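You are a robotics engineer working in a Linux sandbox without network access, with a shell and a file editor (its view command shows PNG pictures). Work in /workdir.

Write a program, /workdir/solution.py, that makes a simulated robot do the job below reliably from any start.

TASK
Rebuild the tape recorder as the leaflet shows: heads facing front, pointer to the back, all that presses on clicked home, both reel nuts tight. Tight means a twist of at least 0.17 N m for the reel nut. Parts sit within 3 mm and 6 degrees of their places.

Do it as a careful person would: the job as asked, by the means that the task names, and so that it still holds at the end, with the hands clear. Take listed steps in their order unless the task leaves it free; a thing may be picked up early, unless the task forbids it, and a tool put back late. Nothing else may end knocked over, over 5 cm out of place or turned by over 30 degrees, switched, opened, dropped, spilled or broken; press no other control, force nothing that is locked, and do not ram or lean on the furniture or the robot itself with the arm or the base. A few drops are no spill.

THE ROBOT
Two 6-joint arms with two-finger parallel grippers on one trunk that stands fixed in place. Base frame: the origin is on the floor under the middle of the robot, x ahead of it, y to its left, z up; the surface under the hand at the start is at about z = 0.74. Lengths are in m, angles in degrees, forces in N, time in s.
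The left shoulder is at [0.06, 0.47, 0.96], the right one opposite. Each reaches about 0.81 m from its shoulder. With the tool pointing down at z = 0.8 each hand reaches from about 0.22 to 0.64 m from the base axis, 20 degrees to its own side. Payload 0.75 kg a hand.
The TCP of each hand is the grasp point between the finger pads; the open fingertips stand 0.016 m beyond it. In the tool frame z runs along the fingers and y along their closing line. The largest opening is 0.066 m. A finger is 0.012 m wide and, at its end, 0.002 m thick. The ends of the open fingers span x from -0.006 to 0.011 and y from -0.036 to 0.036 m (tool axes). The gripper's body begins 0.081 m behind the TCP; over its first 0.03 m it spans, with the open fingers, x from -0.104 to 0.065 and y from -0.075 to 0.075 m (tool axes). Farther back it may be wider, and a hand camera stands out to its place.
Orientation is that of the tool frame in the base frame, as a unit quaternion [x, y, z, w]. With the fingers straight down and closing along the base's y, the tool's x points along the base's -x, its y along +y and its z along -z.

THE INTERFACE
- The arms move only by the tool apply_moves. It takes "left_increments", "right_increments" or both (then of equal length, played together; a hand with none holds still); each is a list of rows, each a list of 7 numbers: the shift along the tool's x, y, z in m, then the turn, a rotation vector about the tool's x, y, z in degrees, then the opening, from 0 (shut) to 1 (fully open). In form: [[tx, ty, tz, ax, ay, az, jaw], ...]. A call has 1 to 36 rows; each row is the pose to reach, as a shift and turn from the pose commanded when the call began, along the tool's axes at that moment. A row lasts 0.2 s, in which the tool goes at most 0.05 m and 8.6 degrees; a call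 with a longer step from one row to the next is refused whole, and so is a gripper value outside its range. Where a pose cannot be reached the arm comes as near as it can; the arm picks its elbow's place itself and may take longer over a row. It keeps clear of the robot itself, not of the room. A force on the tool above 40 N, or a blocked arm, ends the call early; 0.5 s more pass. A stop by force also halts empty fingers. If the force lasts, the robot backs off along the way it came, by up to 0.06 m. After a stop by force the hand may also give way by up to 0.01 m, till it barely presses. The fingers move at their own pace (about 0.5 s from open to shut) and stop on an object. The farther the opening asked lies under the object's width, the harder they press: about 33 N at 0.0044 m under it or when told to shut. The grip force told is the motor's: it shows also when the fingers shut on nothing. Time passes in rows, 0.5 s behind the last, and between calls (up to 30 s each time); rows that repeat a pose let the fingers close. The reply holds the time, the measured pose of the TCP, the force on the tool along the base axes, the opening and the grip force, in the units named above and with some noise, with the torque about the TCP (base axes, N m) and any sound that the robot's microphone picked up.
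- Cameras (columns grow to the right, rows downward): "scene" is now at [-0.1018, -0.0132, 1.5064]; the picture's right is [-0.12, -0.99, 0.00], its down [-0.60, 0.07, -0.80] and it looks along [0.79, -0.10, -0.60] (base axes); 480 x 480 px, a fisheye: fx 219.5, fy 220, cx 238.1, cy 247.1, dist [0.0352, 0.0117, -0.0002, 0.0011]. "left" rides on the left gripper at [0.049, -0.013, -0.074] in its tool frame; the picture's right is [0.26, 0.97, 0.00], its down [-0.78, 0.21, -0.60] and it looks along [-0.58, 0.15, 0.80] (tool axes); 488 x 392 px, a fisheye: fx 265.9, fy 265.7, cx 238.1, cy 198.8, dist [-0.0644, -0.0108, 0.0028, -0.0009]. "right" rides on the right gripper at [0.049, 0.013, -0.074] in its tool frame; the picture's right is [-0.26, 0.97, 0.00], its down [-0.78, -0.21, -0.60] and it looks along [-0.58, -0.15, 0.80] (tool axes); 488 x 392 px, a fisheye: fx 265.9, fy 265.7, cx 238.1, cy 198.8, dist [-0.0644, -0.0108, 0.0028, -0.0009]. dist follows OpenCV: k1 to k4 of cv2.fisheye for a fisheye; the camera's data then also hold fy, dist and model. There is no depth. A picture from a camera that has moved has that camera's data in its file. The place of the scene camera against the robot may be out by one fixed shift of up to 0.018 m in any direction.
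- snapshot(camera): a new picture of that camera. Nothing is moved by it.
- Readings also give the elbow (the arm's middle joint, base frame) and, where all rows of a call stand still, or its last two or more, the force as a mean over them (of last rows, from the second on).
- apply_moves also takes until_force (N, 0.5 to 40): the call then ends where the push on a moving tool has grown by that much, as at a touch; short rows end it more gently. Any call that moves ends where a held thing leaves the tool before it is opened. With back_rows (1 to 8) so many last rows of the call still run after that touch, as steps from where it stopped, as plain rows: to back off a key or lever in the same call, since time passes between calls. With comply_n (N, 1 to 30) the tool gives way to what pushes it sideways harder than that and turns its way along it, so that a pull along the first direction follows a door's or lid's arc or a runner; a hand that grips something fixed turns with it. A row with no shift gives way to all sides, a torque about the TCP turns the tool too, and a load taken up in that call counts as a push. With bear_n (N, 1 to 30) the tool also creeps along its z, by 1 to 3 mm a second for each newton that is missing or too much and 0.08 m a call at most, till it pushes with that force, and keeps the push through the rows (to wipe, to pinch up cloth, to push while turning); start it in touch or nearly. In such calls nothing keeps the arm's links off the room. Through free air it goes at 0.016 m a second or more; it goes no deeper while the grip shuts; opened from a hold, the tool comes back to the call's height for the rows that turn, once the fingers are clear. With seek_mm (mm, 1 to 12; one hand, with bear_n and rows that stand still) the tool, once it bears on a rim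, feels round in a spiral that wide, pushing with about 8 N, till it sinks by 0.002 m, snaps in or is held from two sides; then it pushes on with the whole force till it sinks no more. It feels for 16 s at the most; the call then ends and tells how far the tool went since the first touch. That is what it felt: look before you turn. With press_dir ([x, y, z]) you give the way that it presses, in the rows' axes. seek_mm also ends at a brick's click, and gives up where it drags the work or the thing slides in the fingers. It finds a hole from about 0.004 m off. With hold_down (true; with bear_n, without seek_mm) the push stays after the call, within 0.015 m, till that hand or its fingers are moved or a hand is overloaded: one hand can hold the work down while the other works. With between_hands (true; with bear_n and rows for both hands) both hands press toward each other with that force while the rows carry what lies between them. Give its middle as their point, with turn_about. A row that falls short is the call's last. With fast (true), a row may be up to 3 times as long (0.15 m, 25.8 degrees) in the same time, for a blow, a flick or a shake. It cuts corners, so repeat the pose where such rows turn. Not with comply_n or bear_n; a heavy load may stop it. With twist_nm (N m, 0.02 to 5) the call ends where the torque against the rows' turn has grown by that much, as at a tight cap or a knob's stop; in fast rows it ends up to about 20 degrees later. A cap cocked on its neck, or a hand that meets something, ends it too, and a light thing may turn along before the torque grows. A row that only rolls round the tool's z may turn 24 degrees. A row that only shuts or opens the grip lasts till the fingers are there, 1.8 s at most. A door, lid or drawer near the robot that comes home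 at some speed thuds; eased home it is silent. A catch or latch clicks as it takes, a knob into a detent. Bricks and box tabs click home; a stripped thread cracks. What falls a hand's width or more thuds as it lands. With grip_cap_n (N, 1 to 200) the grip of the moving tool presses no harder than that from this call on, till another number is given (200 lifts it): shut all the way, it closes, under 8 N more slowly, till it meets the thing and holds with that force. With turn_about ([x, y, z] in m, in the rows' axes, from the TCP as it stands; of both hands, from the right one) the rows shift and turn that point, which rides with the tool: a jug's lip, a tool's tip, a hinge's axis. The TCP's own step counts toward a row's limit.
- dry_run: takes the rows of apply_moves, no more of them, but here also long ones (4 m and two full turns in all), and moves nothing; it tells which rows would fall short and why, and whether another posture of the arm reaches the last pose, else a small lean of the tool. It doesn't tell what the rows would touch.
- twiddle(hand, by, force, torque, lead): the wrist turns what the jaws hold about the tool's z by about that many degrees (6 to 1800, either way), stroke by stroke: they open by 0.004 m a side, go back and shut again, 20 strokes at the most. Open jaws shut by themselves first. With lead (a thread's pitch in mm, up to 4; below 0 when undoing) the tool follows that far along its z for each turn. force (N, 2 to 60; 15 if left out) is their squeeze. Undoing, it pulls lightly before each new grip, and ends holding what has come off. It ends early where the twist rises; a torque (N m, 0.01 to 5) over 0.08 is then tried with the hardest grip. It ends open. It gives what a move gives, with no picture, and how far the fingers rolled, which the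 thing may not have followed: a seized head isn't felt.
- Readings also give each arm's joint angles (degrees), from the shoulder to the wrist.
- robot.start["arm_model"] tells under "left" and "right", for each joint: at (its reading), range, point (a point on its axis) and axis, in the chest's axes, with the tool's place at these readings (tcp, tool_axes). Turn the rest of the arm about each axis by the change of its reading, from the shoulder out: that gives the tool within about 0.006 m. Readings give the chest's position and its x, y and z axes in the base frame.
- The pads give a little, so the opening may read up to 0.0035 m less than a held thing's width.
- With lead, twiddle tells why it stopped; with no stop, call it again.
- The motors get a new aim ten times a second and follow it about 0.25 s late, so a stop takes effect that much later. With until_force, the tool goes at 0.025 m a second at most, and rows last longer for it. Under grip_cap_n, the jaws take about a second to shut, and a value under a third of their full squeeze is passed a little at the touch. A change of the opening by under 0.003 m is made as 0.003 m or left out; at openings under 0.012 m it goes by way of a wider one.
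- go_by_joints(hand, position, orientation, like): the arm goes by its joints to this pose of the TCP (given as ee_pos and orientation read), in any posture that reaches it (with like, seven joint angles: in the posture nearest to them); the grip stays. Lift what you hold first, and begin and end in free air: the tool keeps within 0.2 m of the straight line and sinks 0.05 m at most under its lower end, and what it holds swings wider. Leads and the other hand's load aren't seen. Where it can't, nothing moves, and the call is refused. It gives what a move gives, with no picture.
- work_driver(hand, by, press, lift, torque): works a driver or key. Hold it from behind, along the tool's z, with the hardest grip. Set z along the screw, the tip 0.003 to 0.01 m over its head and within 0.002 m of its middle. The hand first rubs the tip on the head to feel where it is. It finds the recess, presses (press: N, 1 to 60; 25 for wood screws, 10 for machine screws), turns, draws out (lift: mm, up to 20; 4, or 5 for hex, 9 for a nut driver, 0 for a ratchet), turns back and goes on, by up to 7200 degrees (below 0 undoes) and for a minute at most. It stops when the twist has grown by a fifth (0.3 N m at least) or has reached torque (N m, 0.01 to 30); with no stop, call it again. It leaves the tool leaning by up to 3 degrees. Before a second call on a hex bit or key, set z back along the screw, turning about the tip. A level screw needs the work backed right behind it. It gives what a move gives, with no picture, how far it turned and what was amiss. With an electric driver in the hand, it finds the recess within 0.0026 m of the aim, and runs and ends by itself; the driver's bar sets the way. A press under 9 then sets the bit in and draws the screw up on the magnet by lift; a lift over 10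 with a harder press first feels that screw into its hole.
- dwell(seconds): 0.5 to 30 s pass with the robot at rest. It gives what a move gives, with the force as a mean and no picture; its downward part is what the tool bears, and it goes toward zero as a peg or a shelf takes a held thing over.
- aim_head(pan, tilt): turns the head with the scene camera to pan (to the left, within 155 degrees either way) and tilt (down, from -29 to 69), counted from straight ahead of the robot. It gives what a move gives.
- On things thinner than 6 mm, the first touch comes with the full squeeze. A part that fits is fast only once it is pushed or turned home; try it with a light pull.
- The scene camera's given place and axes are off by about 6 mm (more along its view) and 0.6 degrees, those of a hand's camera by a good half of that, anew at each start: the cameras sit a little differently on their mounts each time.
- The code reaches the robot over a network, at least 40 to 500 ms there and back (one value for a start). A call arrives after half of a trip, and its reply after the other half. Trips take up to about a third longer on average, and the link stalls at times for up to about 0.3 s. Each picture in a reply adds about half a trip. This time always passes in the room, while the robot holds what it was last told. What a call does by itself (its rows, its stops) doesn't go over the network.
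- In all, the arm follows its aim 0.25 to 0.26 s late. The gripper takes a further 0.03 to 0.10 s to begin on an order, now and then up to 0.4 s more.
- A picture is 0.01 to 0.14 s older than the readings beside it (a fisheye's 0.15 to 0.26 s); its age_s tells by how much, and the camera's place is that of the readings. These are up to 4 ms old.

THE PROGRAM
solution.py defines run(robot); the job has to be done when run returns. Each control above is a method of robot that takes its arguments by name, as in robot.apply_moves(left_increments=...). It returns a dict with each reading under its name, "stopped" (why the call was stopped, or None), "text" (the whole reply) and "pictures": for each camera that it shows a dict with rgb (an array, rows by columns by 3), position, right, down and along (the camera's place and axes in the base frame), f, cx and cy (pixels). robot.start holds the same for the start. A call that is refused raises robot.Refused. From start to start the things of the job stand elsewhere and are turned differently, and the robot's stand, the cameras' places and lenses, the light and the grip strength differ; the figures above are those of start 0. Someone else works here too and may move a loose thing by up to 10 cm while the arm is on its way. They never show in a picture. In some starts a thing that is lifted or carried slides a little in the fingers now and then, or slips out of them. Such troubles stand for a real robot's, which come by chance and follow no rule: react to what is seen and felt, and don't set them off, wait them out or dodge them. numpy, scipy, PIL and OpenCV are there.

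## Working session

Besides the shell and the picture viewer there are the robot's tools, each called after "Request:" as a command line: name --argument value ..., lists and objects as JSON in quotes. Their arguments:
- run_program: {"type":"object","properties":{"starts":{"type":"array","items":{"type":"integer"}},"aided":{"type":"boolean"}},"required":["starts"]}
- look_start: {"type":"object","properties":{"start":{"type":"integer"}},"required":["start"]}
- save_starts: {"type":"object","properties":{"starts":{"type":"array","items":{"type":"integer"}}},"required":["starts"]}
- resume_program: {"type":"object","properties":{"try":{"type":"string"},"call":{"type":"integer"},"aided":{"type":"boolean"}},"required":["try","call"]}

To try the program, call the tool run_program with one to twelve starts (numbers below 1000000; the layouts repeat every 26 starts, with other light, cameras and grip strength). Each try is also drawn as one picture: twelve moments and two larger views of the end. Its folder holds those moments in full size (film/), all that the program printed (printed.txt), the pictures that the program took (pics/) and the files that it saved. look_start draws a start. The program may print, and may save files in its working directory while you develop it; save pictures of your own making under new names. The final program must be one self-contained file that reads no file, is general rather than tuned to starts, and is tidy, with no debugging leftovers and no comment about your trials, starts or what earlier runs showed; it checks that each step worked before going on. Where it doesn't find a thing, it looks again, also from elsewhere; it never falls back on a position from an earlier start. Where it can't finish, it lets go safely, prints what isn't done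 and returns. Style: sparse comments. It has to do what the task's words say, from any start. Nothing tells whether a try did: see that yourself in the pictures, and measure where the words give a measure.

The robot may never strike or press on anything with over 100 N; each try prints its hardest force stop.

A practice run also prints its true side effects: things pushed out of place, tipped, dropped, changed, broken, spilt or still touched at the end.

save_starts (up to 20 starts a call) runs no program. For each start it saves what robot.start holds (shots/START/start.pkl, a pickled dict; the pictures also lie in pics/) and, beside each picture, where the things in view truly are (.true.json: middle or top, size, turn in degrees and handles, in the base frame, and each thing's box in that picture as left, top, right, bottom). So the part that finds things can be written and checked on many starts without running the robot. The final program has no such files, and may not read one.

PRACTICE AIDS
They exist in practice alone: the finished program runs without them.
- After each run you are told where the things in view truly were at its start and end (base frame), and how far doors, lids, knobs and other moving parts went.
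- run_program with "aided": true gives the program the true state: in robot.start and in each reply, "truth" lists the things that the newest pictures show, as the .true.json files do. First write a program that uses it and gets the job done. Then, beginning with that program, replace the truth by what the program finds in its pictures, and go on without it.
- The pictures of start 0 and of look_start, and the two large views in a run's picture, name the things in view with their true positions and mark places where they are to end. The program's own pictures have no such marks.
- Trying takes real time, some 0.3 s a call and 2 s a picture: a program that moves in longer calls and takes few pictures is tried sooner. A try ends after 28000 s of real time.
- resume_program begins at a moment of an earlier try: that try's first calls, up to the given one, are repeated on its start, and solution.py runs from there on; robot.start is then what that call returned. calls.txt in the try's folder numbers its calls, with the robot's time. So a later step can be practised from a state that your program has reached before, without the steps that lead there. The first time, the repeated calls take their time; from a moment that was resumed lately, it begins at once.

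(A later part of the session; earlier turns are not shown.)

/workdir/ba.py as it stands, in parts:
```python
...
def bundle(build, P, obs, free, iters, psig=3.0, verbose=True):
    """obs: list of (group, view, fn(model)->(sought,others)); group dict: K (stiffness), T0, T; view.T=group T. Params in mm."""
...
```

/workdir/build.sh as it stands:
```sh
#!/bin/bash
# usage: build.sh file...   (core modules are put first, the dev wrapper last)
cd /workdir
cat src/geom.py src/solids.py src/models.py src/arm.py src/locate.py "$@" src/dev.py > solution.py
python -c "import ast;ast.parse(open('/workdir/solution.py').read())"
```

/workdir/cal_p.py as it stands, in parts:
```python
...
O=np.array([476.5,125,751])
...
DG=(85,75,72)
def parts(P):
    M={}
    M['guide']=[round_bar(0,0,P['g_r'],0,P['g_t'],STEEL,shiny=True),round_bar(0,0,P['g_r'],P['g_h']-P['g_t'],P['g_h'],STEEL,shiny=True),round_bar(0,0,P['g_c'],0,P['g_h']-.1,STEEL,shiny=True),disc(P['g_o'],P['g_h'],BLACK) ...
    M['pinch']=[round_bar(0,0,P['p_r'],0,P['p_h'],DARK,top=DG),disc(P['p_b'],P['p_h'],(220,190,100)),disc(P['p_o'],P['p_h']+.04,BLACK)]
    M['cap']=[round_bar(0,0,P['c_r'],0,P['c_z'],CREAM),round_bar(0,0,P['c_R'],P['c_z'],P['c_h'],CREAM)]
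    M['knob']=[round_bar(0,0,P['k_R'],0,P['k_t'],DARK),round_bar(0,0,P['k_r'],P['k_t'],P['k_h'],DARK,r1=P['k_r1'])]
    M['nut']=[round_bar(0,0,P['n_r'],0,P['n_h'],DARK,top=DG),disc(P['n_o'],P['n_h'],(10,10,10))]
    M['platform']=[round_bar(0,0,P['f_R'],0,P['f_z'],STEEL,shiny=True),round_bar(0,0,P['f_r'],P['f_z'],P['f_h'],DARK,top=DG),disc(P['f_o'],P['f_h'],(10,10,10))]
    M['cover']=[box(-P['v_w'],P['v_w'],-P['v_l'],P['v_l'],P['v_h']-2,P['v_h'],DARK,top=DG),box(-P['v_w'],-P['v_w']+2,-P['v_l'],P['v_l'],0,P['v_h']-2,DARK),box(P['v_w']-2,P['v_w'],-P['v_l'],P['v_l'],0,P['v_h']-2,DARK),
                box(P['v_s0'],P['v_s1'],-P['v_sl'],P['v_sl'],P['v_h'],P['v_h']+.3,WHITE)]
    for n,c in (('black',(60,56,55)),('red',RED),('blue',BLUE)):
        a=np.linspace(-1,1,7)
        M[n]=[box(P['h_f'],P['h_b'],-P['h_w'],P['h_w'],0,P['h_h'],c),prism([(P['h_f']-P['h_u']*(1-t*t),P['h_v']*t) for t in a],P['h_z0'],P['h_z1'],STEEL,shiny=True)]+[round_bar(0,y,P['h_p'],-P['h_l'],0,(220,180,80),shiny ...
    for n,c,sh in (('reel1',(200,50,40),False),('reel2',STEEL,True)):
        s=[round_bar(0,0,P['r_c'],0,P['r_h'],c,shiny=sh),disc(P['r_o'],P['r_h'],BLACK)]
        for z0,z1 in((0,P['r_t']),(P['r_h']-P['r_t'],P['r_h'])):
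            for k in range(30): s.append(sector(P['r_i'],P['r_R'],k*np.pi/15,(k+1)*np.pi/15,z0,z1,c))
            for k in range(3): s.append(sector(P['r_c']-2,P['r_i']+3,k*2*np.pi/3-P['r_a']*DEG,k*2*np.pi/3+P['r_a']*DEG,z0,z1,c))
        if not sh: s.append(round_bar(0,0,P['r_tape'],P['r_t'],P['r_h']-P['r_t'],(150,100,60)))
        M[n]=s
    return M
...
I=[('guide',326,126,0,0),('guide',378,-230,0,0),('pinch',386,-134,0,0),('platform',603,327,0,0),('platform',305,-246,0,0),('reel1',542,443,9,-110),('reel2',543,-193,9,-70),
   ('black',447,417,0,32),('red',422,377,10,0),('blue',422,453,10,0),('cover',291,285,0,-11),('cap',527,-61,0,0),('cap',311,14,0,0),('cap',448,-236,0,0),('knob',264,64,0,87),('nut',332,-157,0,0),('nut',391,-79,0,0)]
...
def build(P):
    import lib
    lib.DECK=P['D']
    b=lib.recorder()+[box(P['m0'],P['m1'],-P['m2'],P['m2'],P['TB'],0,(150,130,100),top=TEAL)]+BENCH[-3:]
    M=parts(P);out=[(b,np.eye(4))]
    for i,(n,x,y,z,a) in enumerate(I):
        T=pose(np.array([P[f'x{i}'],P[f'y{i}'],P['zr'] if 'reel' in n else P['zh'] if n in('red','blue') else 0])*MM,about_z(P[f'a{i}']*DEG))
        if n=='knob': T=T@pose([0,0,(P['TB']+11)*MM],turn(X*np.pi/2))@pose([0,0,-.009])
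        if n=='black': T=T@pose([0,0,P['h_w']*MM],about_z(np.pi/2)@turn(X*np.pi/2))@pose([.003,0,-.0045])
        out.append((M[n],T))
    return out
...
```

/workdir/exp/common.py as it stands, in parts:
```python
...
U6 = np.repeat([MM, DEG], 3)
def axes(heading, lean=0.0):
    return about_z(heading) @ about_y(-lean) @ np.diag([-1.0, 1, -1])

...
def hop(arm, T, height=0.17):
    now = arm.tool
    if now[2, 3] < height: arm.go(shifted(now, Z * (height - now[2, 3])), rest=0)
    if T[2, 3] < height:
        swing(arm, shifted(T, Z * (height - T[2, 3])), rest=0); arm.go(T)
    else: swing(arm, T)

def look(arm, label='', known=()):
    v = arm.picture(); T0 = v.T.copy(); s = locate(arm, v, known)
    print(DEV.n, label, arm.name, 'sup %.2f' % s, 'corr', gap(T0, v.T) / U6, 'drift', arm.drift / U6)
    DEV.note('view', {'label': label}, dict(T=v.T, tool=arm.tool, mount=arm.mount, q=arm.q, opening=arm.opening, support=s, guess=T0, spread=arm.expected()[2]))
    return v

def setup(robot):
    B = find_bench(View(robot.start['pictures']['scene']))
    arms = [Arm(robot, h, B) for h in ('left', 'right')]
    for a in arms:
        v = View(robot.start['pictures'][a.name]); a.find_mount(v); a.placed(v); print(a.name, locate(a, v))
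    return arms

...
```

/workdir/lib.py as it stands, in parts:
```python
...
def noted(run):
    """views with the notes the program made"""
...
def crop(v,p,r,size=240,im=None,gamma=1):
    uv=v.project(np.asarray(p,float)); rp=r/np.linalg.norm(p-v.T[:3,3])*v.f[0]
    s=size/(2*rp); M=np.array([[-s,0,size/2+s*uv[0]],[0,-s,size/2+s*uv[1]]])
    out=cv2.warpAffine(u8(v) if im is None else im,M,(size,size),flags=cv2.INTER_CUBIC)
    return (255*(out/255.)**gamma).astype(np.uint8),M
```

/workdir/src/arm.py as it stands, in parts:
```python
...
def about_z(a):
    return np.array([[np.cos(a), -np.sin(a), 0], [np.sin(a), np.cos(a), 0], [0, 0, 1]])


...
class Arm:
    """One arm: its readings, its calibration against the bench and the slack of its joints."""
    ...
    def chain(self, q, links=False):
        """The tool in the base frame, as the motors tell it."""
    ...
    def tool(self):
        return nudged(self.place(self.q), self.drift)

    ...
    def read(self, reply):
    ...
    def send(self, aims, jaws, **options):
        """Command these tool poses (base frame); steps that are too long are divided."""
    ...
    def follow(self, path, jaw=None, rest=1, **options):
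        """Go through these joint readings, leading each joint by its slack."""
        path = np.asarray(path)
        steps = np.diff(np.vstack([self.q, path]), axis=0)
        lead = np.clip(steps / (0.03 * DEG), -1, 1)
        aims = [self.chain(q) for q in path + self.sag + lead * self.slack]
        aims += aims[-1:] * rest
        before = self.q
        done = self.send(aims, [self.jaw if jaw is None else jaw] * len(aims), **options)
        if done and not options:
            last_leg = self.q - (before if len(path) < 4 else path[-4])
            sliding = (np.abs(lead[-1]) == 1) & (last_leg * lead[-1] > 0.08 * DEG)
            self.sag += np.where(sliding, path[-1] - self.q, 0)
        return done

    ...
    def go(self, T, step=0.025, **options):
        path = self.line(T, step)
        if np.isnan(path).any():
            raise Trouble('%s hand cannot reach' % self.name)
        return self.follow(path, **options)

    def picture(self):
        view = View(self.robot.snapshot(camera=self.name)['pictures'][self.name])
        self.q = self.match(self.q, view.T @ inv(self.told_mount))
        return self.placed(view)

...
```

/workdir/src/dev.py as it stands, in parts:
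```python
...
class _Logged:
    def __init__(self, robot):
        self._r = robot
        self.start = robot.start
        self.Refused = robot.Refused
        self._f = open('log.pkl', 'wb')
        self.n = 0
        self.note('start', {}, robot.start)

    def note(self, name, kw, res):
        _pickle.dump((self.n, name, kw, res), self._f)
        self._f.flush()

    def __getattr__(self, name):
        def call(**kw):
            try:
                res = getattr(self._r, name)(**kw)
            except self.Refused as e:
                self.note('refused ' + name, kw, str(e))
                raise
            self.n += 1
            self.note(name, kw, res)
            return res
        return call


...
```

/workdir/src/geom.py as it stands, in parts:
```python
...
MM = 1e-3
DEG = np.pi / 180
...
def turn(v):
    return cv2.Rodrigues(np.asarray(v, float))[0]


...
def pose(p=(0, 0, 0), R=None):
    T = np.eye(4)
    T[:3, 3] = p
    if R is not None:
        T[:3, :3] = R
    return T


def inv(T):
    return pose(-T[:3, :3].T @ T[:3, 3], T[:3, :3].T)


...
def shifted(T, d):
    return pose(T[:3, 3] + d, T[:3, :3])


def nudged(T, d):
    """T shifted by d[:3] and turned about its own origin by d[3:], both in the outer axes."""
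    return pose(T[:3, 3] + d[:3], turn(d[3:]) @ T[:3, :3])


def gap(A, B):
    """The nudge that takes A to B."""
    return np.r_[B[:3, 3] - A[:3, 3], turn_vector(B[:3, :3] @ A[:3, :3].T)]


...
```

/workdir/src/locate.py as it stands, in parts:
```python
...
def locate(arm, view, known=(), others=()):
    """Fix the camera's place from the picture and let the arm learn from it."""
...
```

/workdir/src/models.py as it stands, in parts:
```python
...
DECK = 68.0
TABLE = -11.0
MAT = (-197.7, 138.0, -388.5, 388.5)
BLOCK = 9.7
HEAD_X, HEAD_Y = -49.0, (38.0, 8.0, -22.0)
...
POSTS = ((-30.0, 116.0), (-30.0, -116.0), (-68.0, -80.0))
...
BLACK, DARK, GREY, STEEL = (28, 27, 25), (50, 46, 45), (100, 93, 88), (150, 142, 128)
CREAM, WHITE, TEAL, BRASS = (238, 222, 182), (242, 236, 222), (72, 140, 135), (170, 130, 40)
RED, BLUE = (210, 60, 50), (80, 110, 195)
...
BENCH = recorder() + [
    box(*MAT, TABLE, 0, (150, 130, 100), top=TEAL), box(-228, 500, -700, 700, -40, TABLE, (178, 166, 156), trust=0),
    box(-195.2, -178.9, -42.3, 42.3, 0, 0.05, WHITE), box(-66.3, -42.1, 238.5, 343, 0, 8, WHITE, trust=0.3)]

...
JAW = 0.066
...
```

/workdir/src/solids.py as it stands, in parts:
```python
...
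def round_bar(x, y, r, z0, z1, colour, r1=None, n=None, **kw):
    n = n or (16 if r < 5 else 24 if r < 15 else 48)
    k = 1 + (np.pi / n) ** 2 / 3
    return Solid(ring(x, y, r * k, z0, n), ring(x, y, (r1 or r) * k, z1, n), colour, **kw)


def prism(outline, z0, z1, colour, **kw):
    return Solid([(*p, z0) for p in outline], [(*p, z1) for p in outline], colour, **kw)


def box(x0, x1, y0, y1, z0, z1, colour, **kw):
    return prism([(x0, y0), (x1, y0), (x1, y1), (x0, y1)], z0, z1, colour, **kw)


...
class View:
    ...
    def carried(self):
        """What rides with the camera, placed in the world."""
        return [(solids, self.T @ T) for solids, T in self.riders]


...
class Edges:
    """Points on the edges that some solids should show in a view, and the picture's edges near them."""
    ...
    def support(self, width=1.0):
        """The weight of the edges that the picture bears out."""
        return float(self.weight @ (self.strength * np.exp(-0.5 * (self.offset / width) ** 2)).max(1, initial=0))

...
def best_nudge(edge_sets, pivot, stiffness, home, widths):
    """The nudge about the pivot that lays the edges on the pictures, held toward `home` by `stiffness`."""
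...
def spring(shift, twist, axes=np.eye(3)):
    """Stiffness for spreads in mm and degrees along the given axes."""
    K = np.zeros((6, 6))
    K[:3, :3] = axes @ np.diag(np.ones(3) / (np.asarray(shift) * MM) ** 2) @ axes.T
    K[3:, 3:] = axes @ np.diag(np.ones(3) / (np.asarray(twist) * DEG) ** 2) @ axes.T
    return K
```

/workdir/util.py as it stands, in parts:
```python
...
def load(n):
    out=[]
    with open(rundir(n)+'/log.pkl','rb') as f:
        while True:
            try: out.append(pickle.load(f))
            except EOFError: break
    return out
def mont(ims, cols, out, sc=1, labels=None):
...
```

View /workdir/v/a.png

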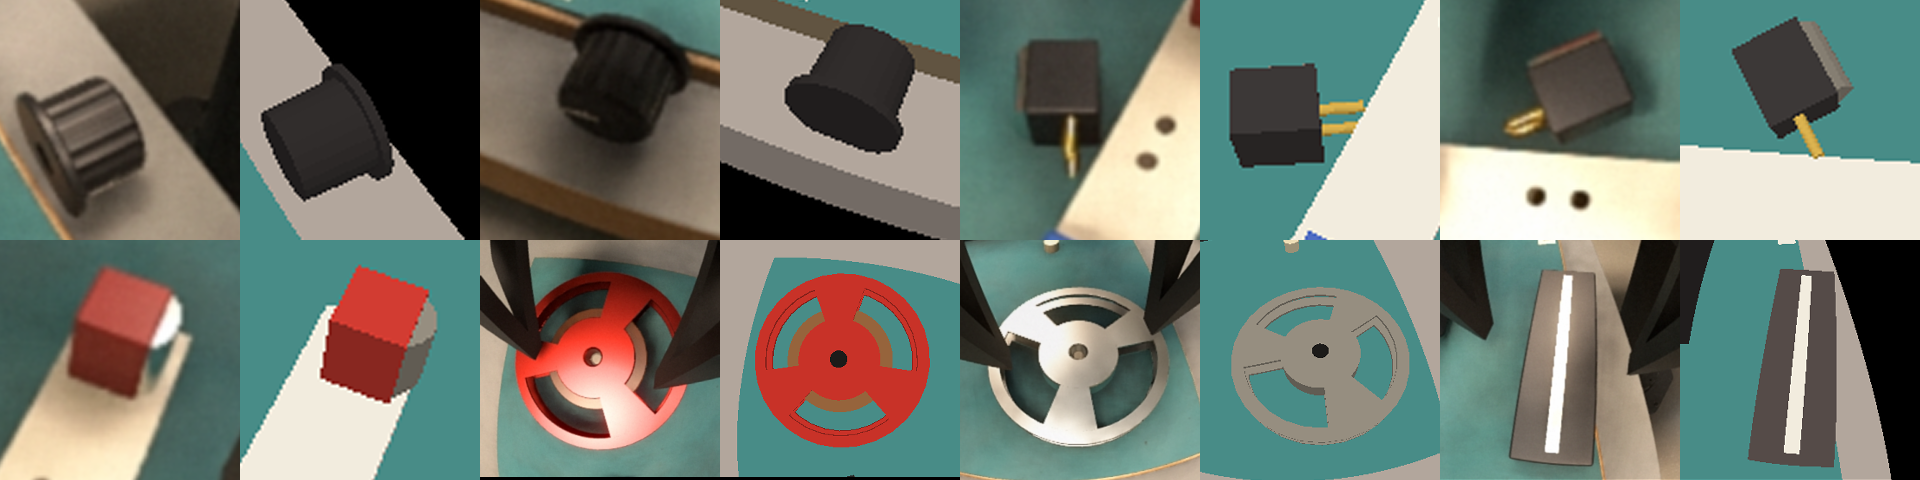

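```bash
cd /workdir && cat > cal_p2.py <<'EOF'
from cal_p import *
import cal_p
P['a14']+=180;P['a7']-=90;P['x8']+=3.5;P['x9']+=3.5;P['h_u']=3.5;P['h_f']=-9.5
V=[v for v in noted(5) if v.label!='gripper'];VV={v.n:v for v in V}
for i,n in((5,93),(6,159)):
    sc=[]
    for a in range(0,120,4):
        B=build({**P,f'a{i}':a});sc.append(Edges(VV[n],[B[i+1]],B[:1]+VV[n].carried(),4).support(2))
    P[f'a{i}']=4*int(np.argmax(sc));print(P[f'a{i}'])
obs=[]
for v in V:
    if v.n==89: continue
    g=dict(T0=v.T.copy(),T=v.T.copy(),K=spring(2,.5));v.g=g
    drop=[i+1 for i in ([16] if v.n<116 else [])+([5] if v.n<93 else [])]
    obs.append((g,v,lambda M,drop=drop:([m for i,m in enumerate(M) if i not in drop],[])))
free=[k for k in P if not (k[0]=='a' and I[int(k[1:])][0] in('guide','pinch','platform','cap','nut'))]
P=bundle(build,P,obs,free,[(6,3),(5,2.5),(4,2),(3,1.5),(3,1.5)],psig=2)
pickle.dump((P,{o[1].n:o[0]['T'] for o in obs}),open('parts.pkl','wb'))
for i,(n,x,y,z,a) in enumerate(I): print(n,'%.1f %.1f'%(P[f'x{i}']+O[0]-x,P[f'y{i}']+O[1]-y),end='; ')
B=build(P);ims=[]
for n,i,r in [(54,14,.025),(59,14,.025),(80,7,.025),(76,7,.025),(80,8,.025),(85,8,.025),(93,5,.07),(159,6,.07),(67,10,.07),(46,0,.02),(103,12,.02),(133,16,.02),(138,2,.02),(151,4,.04),(125,4,.04),(125,6,.07)]:
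    v=VV[n];p=B[i+1][1][:3,3]+Z*.006
    im,M=crop(v,p,r,320,gamma=.7)
    e=Edges(v,[B[i+1]],B[:1]+v.carried(),3,1.5)
    for q in e.uv: cv2.circle(im,tuple(int(k) for k in M@np.r_[q,1]),1,(0,255,0),-1)
    ims.append(im)
mont(ims,6,'v/a.png')
EOF
time python cal_p2.py
```

```text
96
20
support 0.61 support 0.73 support 0.74 support 0.74 support 0.75 
 g_r=9.78(0.04) g_t=-0.02(0.10) g_h=13.70(0.08) g_c=9.75(0.04) g_o=3.59(0.07) p_r=12.98(0.03) p_h=13.57(0.09) p_b=6.53(0.04) p_o=3.79(0.05) c_r=7.31(0.03) c_R=7.44(0.03) c_z=9.69(0.07) c_h=9.75(0.07) k_R=13.99(0.08) k_t=1.66(0.10) k_r=10.86(0.11) k_r1=10.76(0.09) k_h=16.91(0.09) n_r=12.12(0.02) n_h=13.79(0.08) n_o=3.23(0.04) f_R=26.13(0.05) f_z=9.96(0.11) f_r=25.70(0.04) f_h=12.41(0.08) f_o=4.24(0.05) v_w=18.69(0.03) v_l=61.94(0.08) v_h=15.04(0.09) v_s0=-3.30(0.03) v_s1=2.95(0.04) v_sl=55.98(0.12) h_f=-8.47(0.20) h_b=6.17(0.20) h_w=7.68(0.03) h_h=17.53(0.09) h_u=3.52(0.10) h_v=7.57(0.13) h_z0=0.74(0.24) h_z1=16.26(0.20) h_p=1.64(0.15) h_l=6.38(0.28) h_y=4.07(0.27) r_c=21.94(0.04) r_h=10.41(0.06) r_o=5.29(0.06) r_t=0.19(0.04) r_i=44.26(0.04) r_R=51.13(0.04) r_a=17.64(0.05) r_tape=27.95(0.05) D=68.00(0.06) TB=-11.88(0.10) m0=-197.72(0.03) m1=137.84(0.14) m2=388.16(0.11) x0=-151.09(0.05) y0=0.99(0.05) x1=-98.57(0.09) y1=-355.51(0.12) x2=-90.69(0.07) y2=-259.51(0.08) x3=125.69(0.16) y3=202.62(0.13) x4=-171.54(0.06) y4=-371.38(0.11) x5=66.08(0.12) y5=318.75(0.09) a5=102.81(0.08) x6=65.34(0.11) y6=-318.21(0.09) a6=20.05(0.07) x7=-32.42(0.17) y7=290.71(0.13) a7=-62.26(0.43) x8=-51.96(0.21) y8=252.79(0.09) a8=-0.34(0.43) x9=-51.76(0.21) y9=328.81(0.10) a9=-0.17(0.41) x10=-186.04(0.05) y10=160.11(0.11) a10=-11.38(0.03) x11=50.37(0.15) y11=-186.39(0.12) x12=-165.94(0.05) y12=-110.89(0.06) x13=-28.66(0.11) y13=-361.55(0.12) x14=-213.26(0.07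) y14=-60.90(0.07) a14=267.47(0.25) x15=-144.87(0.06) y15=-282.87(0.09) x16=-85.68(0.08) y16=-203.98(0.09) zr=9.04(0.08) zh=9.74(0.12)
guide -0.6 -0.0; guide -0.1 -0.5; pinch -0.2 -0.5; platform -0.8 0.6; platform -0.0 -0.4; reel1 0.6 0.7; reel2 -1.2 -0.2; black -2.9 -1.3; red 2.5 0.8; blue 2.7 0.8; cover -0.5 0.1; cap -0.1 -0.4; cap -0.4 0.1; cap -0.2 -0.6; knob -0.8 0.1; nut -0.4 -0.9; nut -0.2 0.0; 
real	0m51.969s
user	0m53.146s
sys	0m0.256s
```

View /workdir/v/a.png

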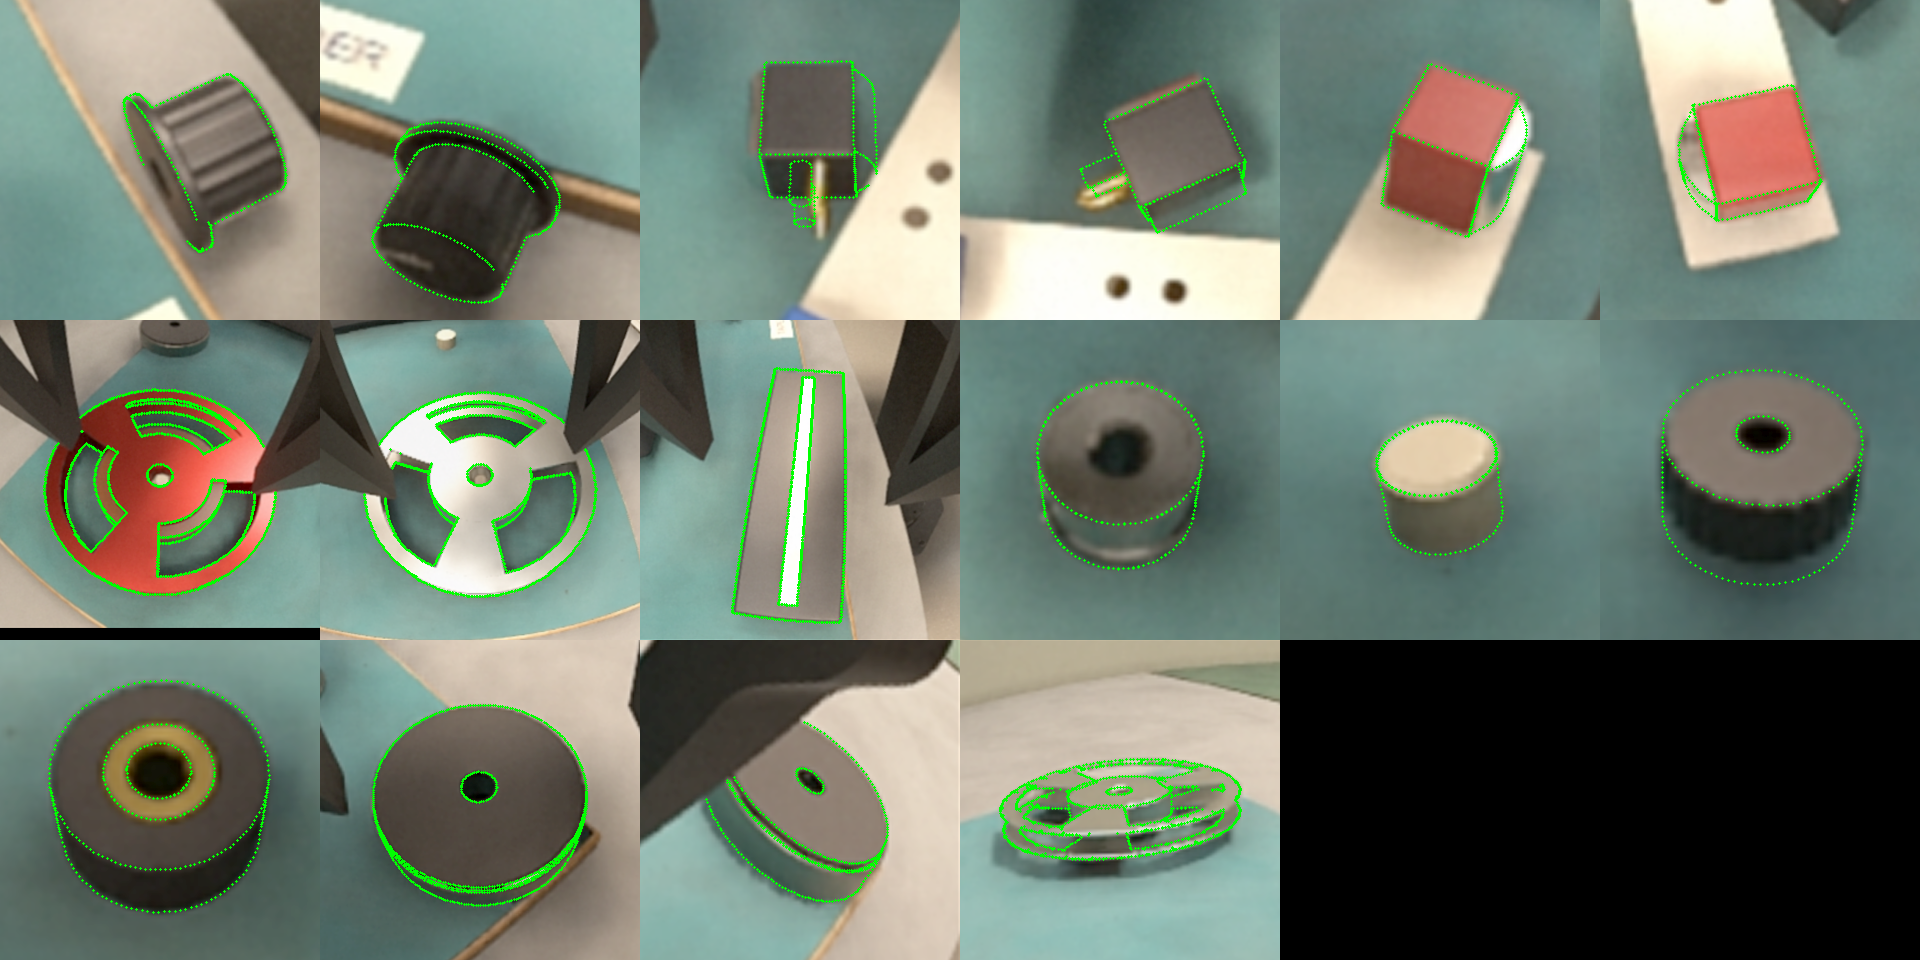

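```bash
cd /workdir && python - <<'EOF'
s=open('cal_p.py').read()
s=s.replace("about_z(np.pi/2)@turn(X*np.pi/2))@pose([.003,0,-.0045])","about_z(-np.pi/2)@turn(-X*np.pi/2))@pose([.003,0,-.0045])")
s=s.replace("M['nut']=[round_bar(0,0,P['n_r'],0,P['n_h'],DARK,top=DG)","M['nut']=[round_bar(0,0,P['n_r'],P['n_z'],P['n_h'],DARK,top=DG)")
open('cal_p.py','w').write(s)
EOF
cat > cal_p3.py <<'EOF'
from cal_p import *
P,G=pickle.load(open('parts.pkl','rb'))
P.update(n_z=3.5,h_p=1.2,h_l=9,h_y=4.5,x7=447-O[0],y7=417-O[1],a7=-58)
V=[v for v in noted(5) if v.n in G];VV={v.n:v for v in V};obs=[]
for v in V:
    if v.n not in (76,80,85,93,98,116,120,125,129,133,138): continue
    g=dict(T0=G[v.n],T=G[v.n].copy(),K=spring(.3,.1))
    keep=[8,9,10] if v.n<116 else [16,17]
    obs.append((g,v,lambda M,keep=keep:([M[i] for i in [0]+keep],[])))
free=[k for k in P if k[:2] in('h_','n_') and k!='h_y' or k in('x7','y7','a7','x8','y8','x9','y9','x15','y15','x16','y16','zh')]
P=bundle(build,P,obs,free,[(8,4),(5,2.5),(4,2),(3,1.5),(3,1.5)],psig=2)
B=build(P);ims=[]
for n,i,r in [(80,7,.025),(76,7,.025),(85,7,.025),(80,8,.025),(133,16,.02),(125,16,.02)]:
    v=VV[n];p=B[i+1][1][:3,3]+Z*.006
    im,M=crop(v,p,r,320,gamma=.7)
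    e=Edges(v,[B[i+1]],B[:1]+v.carried(),3,1.5)
    for q in e.uv: cv2.circle(im,tuple(int(k) for k in M@np.r_[q,1]),1,(0,255,0),-1)
    ims.append(im)
mont(ims,6,'v/a.png')
EOF
python cal_p3.py
```

```text
support 0.76 support 0.77 support 0.78 support 0.78 support 0.78 
 n_r=12.20(0.03) n_h=13.98(0.15) n_o=3.24(0.04) h_f=-7.99(0.26) h_b=6.70(0.26) h_w=7.67(0.03) h_h=17.60(0.10) h_u=3.49(0.10) h_v=7.54(0.14) h_z0=0.68(0.24) h_z1=16.54(0.20) h_p=0.12(0.22) h_l=8.48(0.75) x7=-28.63(0.22) y7=292.70(0.15) a7=-62.55(0.39) x8=-52.33(0.27) y8=252.79(0.09) x9=-52.11(0.27) y9=328.85(0.08) x15=-144.98(0.07) y15=-282.76(0.11) x16=-85.97(0.09) y16=-204.15(0.10) zh=9.47(0.13) n_z=4.28(0.19)
```

View /workdir/v/a.png

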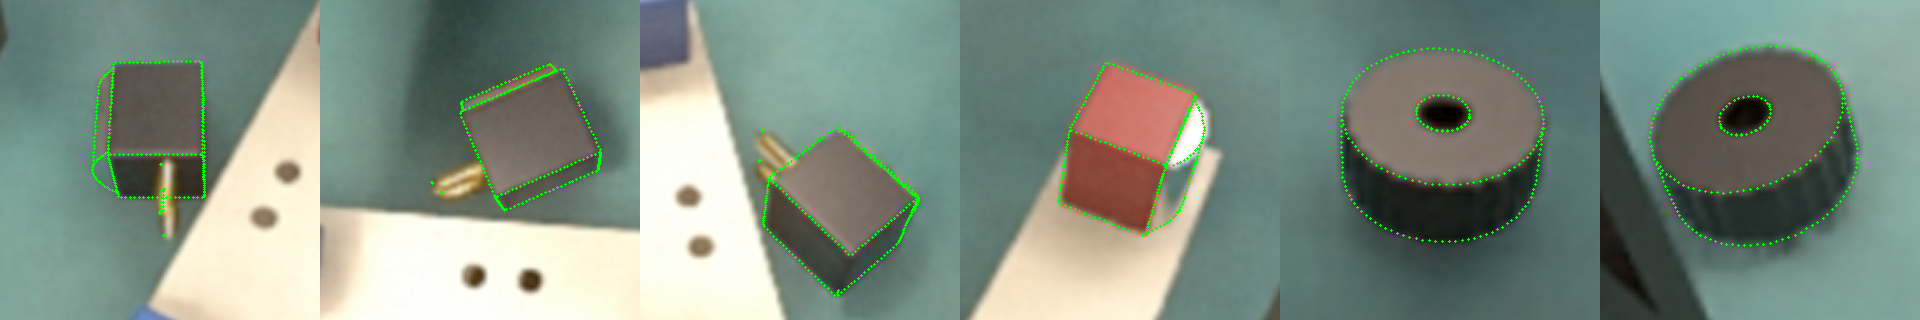

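```bash
cd /workdir && python - <<'EOF'
s=open('src/models.py').read()
s=s.replace("TABLE = -11.0","TABLE = -11.6").replace("238.5, 343, 0, 8, WHITE","238.5, 343, 0, 9.6, WHITE")
s+='''

RUBBER, GOLD = (85, 75, 72), (220, 185, 90)


def spot(r, z, colour):
    return round_bar(0, 0, r, z - 0.03, z + 0.03, colour)


def head(colour):
    bulge = prism([(-8.6 - 3.5 * (1 - t * t), 7.5 * t) for t in np.linspace(-1, 1, 7)], 0.7, 16.5, STEEL, shiny=True)
    pins = [round_bar(0, y, 1.2, -9, 0, GOLD, n=8, trust=0.5) for y in (-4.5, 4.5)]
    return [box(-8.6, 6.1, -7.7, 7.7, 0, 17.6, colour), bulge] + pins


def reel(colour, shiny):
    def sector(r0, r1, a0, a1, z):
        return prism([(r * np.cos(a), r * np.sin(a)) for r, a in ((r0, a0), (r1, a0), (r1, a1), (r0, a1))], z, z + 0.6, colour)
    s = [round_bar(0, 0, 21.9, 0, 10.5, colour, n=32, shiny=shiny), spot(5.3, 10.5, BLACK)]
    for z in (0, 9.9):
        s += [sector(44.3, 51.1, a * DEG, (a + 12) * DEG, z) for a in range(0, 360, 12)]
        s += [sector(20, 47, (a - 17.6) * DEG, (a + 17.6) * DEG, z) for a in (0, 120, 240)]
    return s if shiny else s + [round_bar(0, 0, 28, 0.6, 9.9, (150, 100, 60), n=32)]


SHAPES = {
    'black head': head((60, 56, 55)), 'red head': head(RED), 'blue head': head(BLUE),
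    'cover': [box(-18.7, 18.7, -62, 62, 13, 15, DARK, top=RUBBER), box(-18.7, -16.7, -62, 62, 0, 13, DARK),
              box(16.7, 18.7, -62, 62, 0, 13, DARK), box(-3.1, 3.1, -56, 56, 15, 15.3, WHITE)],
    'pinch roller': [round_bar(0, 0, 13, 0, 13.7, DARK, top=RUBBER), round_bar(0, 0, 6.5, -0.03, 13.73, GOLD),
                     round_bar(0, 0, 3.7, -0.06, 13.76, BLACK)],
    'guide roller': [round_bar(0, 0, 9.75, 0, 13.8, STEEL, shiny=True), round_bar(0, 0, 3.6, -0.03, 13.83, BLACK)],
    'cap': [round_bar(0, 0, 7.35, 0, 9.9, CREAM), spot(3, 0, GREY)],
    'knob': [round_bar(0, 0, 14, 0, 1.8, DARK), round_bar(0, 0, 10.8, 1.8, 17.1, DARK), spot(3.3, 0, BLACK)],
    'platform': [round_bar(0, 0, 26.1, 0, 10, STEEL, shiny=True), round_bar(0, 0, 25.7, 10, 12.3, DARK, top=RUBBER),
                 spot(4.25, 12.3, BLACK)],
    'red reel': reel((200, 50, 40), False), 'silver reel': reel(STEEL, True),
    'nut': [round_bar(0, 0, 12.2, 4.2, 13.9, DARK, top=RUBBER), round_bar(0, 0, 7.5, 0, 4.2, DARK, trust=0.3),
            spot(3.25, 13.9, (10, 10, 10))]}
'''
open('src/models.py','w').write(s)
s=open('src/arm.py').read()
s=s.replace("self.sag += np.where(sliding, path[-1] - self.q, 0)","self.sag += np.where(sliding, np.clip(path[-1] - self.q, -0.25 * DEG, 0.25 * DEG), 0)")
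open('src/arm.py','w').write(s)
s=open('src/dev.py').read()
s=s.replace("""    def __getattr__(self, name):""","""    def keep(self, state):
        class P(_pickle.Pickler):
            def persistent_id(s, o): return 'robot' if o is self else None
        import io
        b = io.BytesIO(); P(b).dump({k: [vars(a) for a in v] if k == 'arms' else v for k, v in state.items()})
        open('keep_%d.pkl' % self.n, 'wb').write(b.getvalue())

    def back(self, path):
        class U(_pickle.Unpickler):
            def persistent_load(s, i): return self
        state = U(open(path, 'rb')).load()
        arms = []
        for d in state['arms']:
            a = Arm.__new__(Arm); vars(a).update(d); arms.append(a)
        state['arms'] = arms
        return state

    def __getattr__(self, name):""")
open('src/dev.py','w').write(s)
EOF
cat >> exp/common.py <<'EOF'

O = np.array([0.4765, 0.125, 0.7513])
I4 = np.eye(4)

def settle(arm, T, tol=0.4, tries=5):
    out = []
    for i in range(tries):
        m = gap(T, arm.tool) / U6
        out.append('%.1f' % np.linalg.norm(m[:3]))
        if np.linalg.norm(m[:3]) < tol: break
        arm.go(T)
    print('  settle', out, gap(T, arm.tool) / U6)

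def fit_part(view, solids, T, K, others, reach=10):
    home = T
    while True:
        e = Edges(view, [(solids, T)], others + view.carried(), reach, 2.0)
        d, H = best_nudge([e], T[:3, 3], K, gap(T, home), reach * np.array([0.5, 0.35, 0.25]))
        T = nudged(T, d)
        if reach <= 3: break
        reach = max(3, int(reach * 0.6))
    e = Edges(view, [(solids, T)], others + view.carried(), 3, 2.0)
    return T, e.support() / max(e.weight.sum(), 1)

def say(arm, label=''):
    r = arm.reply
    tail = r['text'].split('head pan, tilt')[1].split('\n', 1)[1:]
    print(DEV.n, label, 'tool', arm.tool[:3, 3] / MM, 'F', arm.force, 'open %.1f sq %.0f' % (arm.opening / MM, arm.squeeze), '|', ' '.join(tail).replace('\n', ' / '))

def truth(view_or_reply, name, near=None):
    t = [k for k in view_or_reply if name in k['name']]
    if near is not None: t.sort(key=lambda k: np.linalg.norm(np.array(k['centre']) - O - near))
    return t[0] if t else None

def last_truth():
    return DEV.truth

def grip(arm, jaw, **kw):
    arm.send([arm.aim] * 3, [jaw] * 3, **kw)
EOF
python - <<'EOF'
s=open('/workdir/src/dev.py').read()
s=s.replace("            self.n += 1\n","            self.n += 1\n            if isinstance(res, dict) and res.get('truth'): self.truth = res['truth']\n")
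s=s.replace("        self.n = 0\n","        self.n = 0\n        self.truth = robot.start.get('truth')\n")
open('/workdir/src/dev.py','w').write(s)
EOF
cat > exp/e3.py <<'EOF'

def pick(a, name, tname, p, heading, depth, width, lean=0, yaw=0):
    P = pose(p, about_z(yaw)); Rm = axes(heading, lean)
    G = pose(P[:3, 3] + Z * depth - Rm @ [0.003, 0, 0.016], Rm)
    a.jaw = min(1, (width + 0.016) / JAW)
    hop(a, shifted(G, Z * 0.03), 0.15); v = look(a, 'pre ' + name)
    P, s = fit_part(v, SHAPES[name], P, spring((3, 3, .1), (.1, .1, 5)), [(BENCH, I4)])
    print(' part', P[:3, 3] / MM, '%.2f' % s)
    G = pose(P[:3, 3] + Z * depth - Rm @ [0.003, 0, 0.016], Rm)
    a.go(shifted(G, Z * .003)); settle(a, G, .7, 3); say(a, 'at')
    grip(a, 0); say(a, 'shut')
    H = inv(a.tool) @ P
    a.go(shifted(a.tool, Z * 0.06)); say(a, 'up')
    return H

def held(a, name, H, label):
    v = a.picture(); v.riders.append((SHAPES[name], inv(a.mount) @ H)); T0 = v.T.copy()
    s0 = locate(a, v); v.riders.pop()
    P, s = fit_part(v, SHAPES[name], a.tool @ H, spring(1.5, 4), [(BENCH, I4)], 8)
    H1 = inv(a.tool) @ P
    print(DEV.n, label, 'sup %.2f' % s0, 'corr', gap(T0, v.T) / U6, 'held', gap(H, H1) / U6, '%.2f' % s)
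    DEV.note('view', {'label': label}, dict(T=v.T, tool=a.tool, mount=a.mount, q=a.q, opening=a.opening, part=P, name=name))
    return H1

def put(a, name, tname, H, seat, top, heading, off=(0, 0), yaw=None):
    Hr = H[:3, :3]
    def tool_for(z, H):
        T = pose(seat * MM + Z * z + np.r_[off, 0] * MM) @ inv(H)
        spin = 0 if yaw is not None else heading - np.arctan2(-T[1, 0], -T[0, 0])
        return pose(seat * MM + Z * z + np.r_[off, 0] * MM, about_z(spin if yaw is None else yaw)) @ inv(H)
    hop(a, tool_for(top + 0.012, H), 0.17)
    H = held(a, name, H, 'over ' + name)
    a.go(tool_for(top + 0.003, H)); settle(a, tool_for(top + 0.003, H))
    H = held(a, name, H, 'near ' + name); print('   truth', truth(DEV.truth, tname, seat * MM))
    settle(a, tool_for(top + 0.003, H))
    DEV.keep(dict(arms=ARMS, H=H))
    for z in np.arange(top, -0.0101, -0.003):
        a.go(tool_for(z, H)); say(a, 'down %.0f -> %.1f' % (z / MM, (a.tool @ H)[2, 3] / MM - seat[2]))
        if (a.tool @ H)[2, 3] - seat[2] * MM - z > 0.004: break
    for f in (12, 28):
        a.send([a.aim] * 8, [0] * 8, bear_n=f); say(a, 'bear %d -> %.1f' % (f, (a.tool @ H)[2, 3] / MM - seat[2])); a.aim = a.chain(a.q + a.sag)
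    held(a, name, H, 'in ' + name); print('   truth', truth(DEV.truth, tname, seat * MM))
    grip(a, min(1, (a.opening + 0.012) / JAW)); a.go(shifted(a.tool, Z * 0.05)); say(a, 'away'); look(a, 'after ' + name); print('   truth', truth(DEV.truth, tname, seat * MM))

def run(robot):
    global ARMS
    ARMS = L, R = setup(robot)
    hop(R, pose([-0.2, -0.45, 0.3], axes(0)))
    for p, h, l in [((-0.08, 0.05, 0.18), -30, 0), ((-0.1, 0.2, 0.2), -60, -10)]:
        hop(L, pose(p, axes(h * DEG, l * DEG))); look(L, 'cal')
    H = pick(L, 'guide roller', 'guide', np.array([-0.151, 0.001, 0]), 0, 0.005, 0.019)
    put(L, 'guide roller', 'guide', H, np.array([*POSTS[0], DECK + 12.2]), 0.0217, -20 * DEG)
    H = pick(L, 'cap', 'cap', np.array([-0.166, -0.111, 0]), 0, 0.003, 0.015)
    put(L, 'cap', 'cap', H, np.array([*POSTS[0], DECK + 26.5]), 0.0075, -20 * DEG)
    H = pick(L, 'red head', 'red rec', np.array([-0.0516, 0.2525, 0.0096]), -90 * DEG, 0.006, 0.018)
    put(L, 'red head', 'red rec', H, np.array([HEAD_X, HEAD_Y[1], DECK + BLOCK]), 0.009, 0, yaw=0)
EOF
./build.sh exp/common.py exp/e3.py
```

```text
(no output)
```

Request:
run_program --starts '[0]' --aided true

```text
start 0: the program ran to its end; ended at 156 s after 118 calls; force stops 0; side effects: recorder record is still touched; picture: runs/006_start0/film.png
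truly, at the start (base frame, m): guide roller middle [0.326, 0.126, 0.758], turned 139.0 degrees; guide roller middle [0.378, -0.23, 0.758], turned 173.0 degrees; rubber pinch roller middle [0.386, -0.134, 0.758], turned -13.0 degrees; reel platform middle [0.603, 0.327, 0.757], turned -5.0 degrees; reel platform middle [0.305, -0.246, 0.757], turned -42.0 degrees; red tape reel middle [0.542, 0.443, 0.765], turned -110.0 degrees; empty silver reel middle [0.543, -0.193, 0.765], turned -70.0 degrees; black erase head middle [0.447, 0.417, 0.759], turned 32.0 degrees; red record head middle [0.422, 0.377, 0.766], turned -90.0 degrees; blue play head middle [0.422, 0.453, 0.766], turned -90.0 degrees; head cover middle [0.291, 0.285, 0.758], turned -101.0 degrees; roller cap middle [0.527, -0.061, 0.756], turned 76.0 degrees; roller cap middle [0.311, 0.014, 0.756], turned -33.0 degrees; roller cap middle [0.448, -0.236, 0.756], turned -58.0 degrees; speed knob middle [0.264, 0.064, 0.751], turned 87.0 degrees; reel nut middle [0.332, -0.095, 0.758], turned -90.0 degrees
truly, at the end (base frame, m): guide roller middle [0.447, 0.241, 0.838], turned 137.0 degrees; guide roller middle [0.378, -0.23, 0.758], turned 173.0 degrees; rubber pinch roller middle [0.386, -0.134, 0.758], turned -13.0 degrees; reel platform middle [0.603, 0.327, 0.757], turned -5.0 degrees; reel platform middle [0.305, -0.246, 0.757], turned -42.0 degrees; red tape reel middle [0.543, 0.443, 0.765], turned -110.0 degrees; empty silver reel middle [0.543, -0.193, 0.765], turned -70.0 degrees; red record head middle [0.415, 0.13, 0.837], turned -98.0 degrees; head cover middle [0.291, 0.285, 0.758], turned -101.0 degrees; roller cap middle [0.344, 0.021, 0.758], turned -64.0 degrees; roller cap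 middle [0.448, -0.236, 0.756], turned -58.0 degrees; speed knob middle [0.264, 0.064, 0.751], turned 87.0 degrees; reel nut middle [0.332, -0.095, 0.758], turned -90.0 degrees; reel nut middle [0.332, -0.157, 0.758], turned -90.0 degrees; tape recorder deck middle [0.477, 0.125, 0.803], turned -90.0 degrees; teal job board middle [0.447, 0.125, 0.753], turned -90.0 degrees
real 319 cpu 2 calls 118
```

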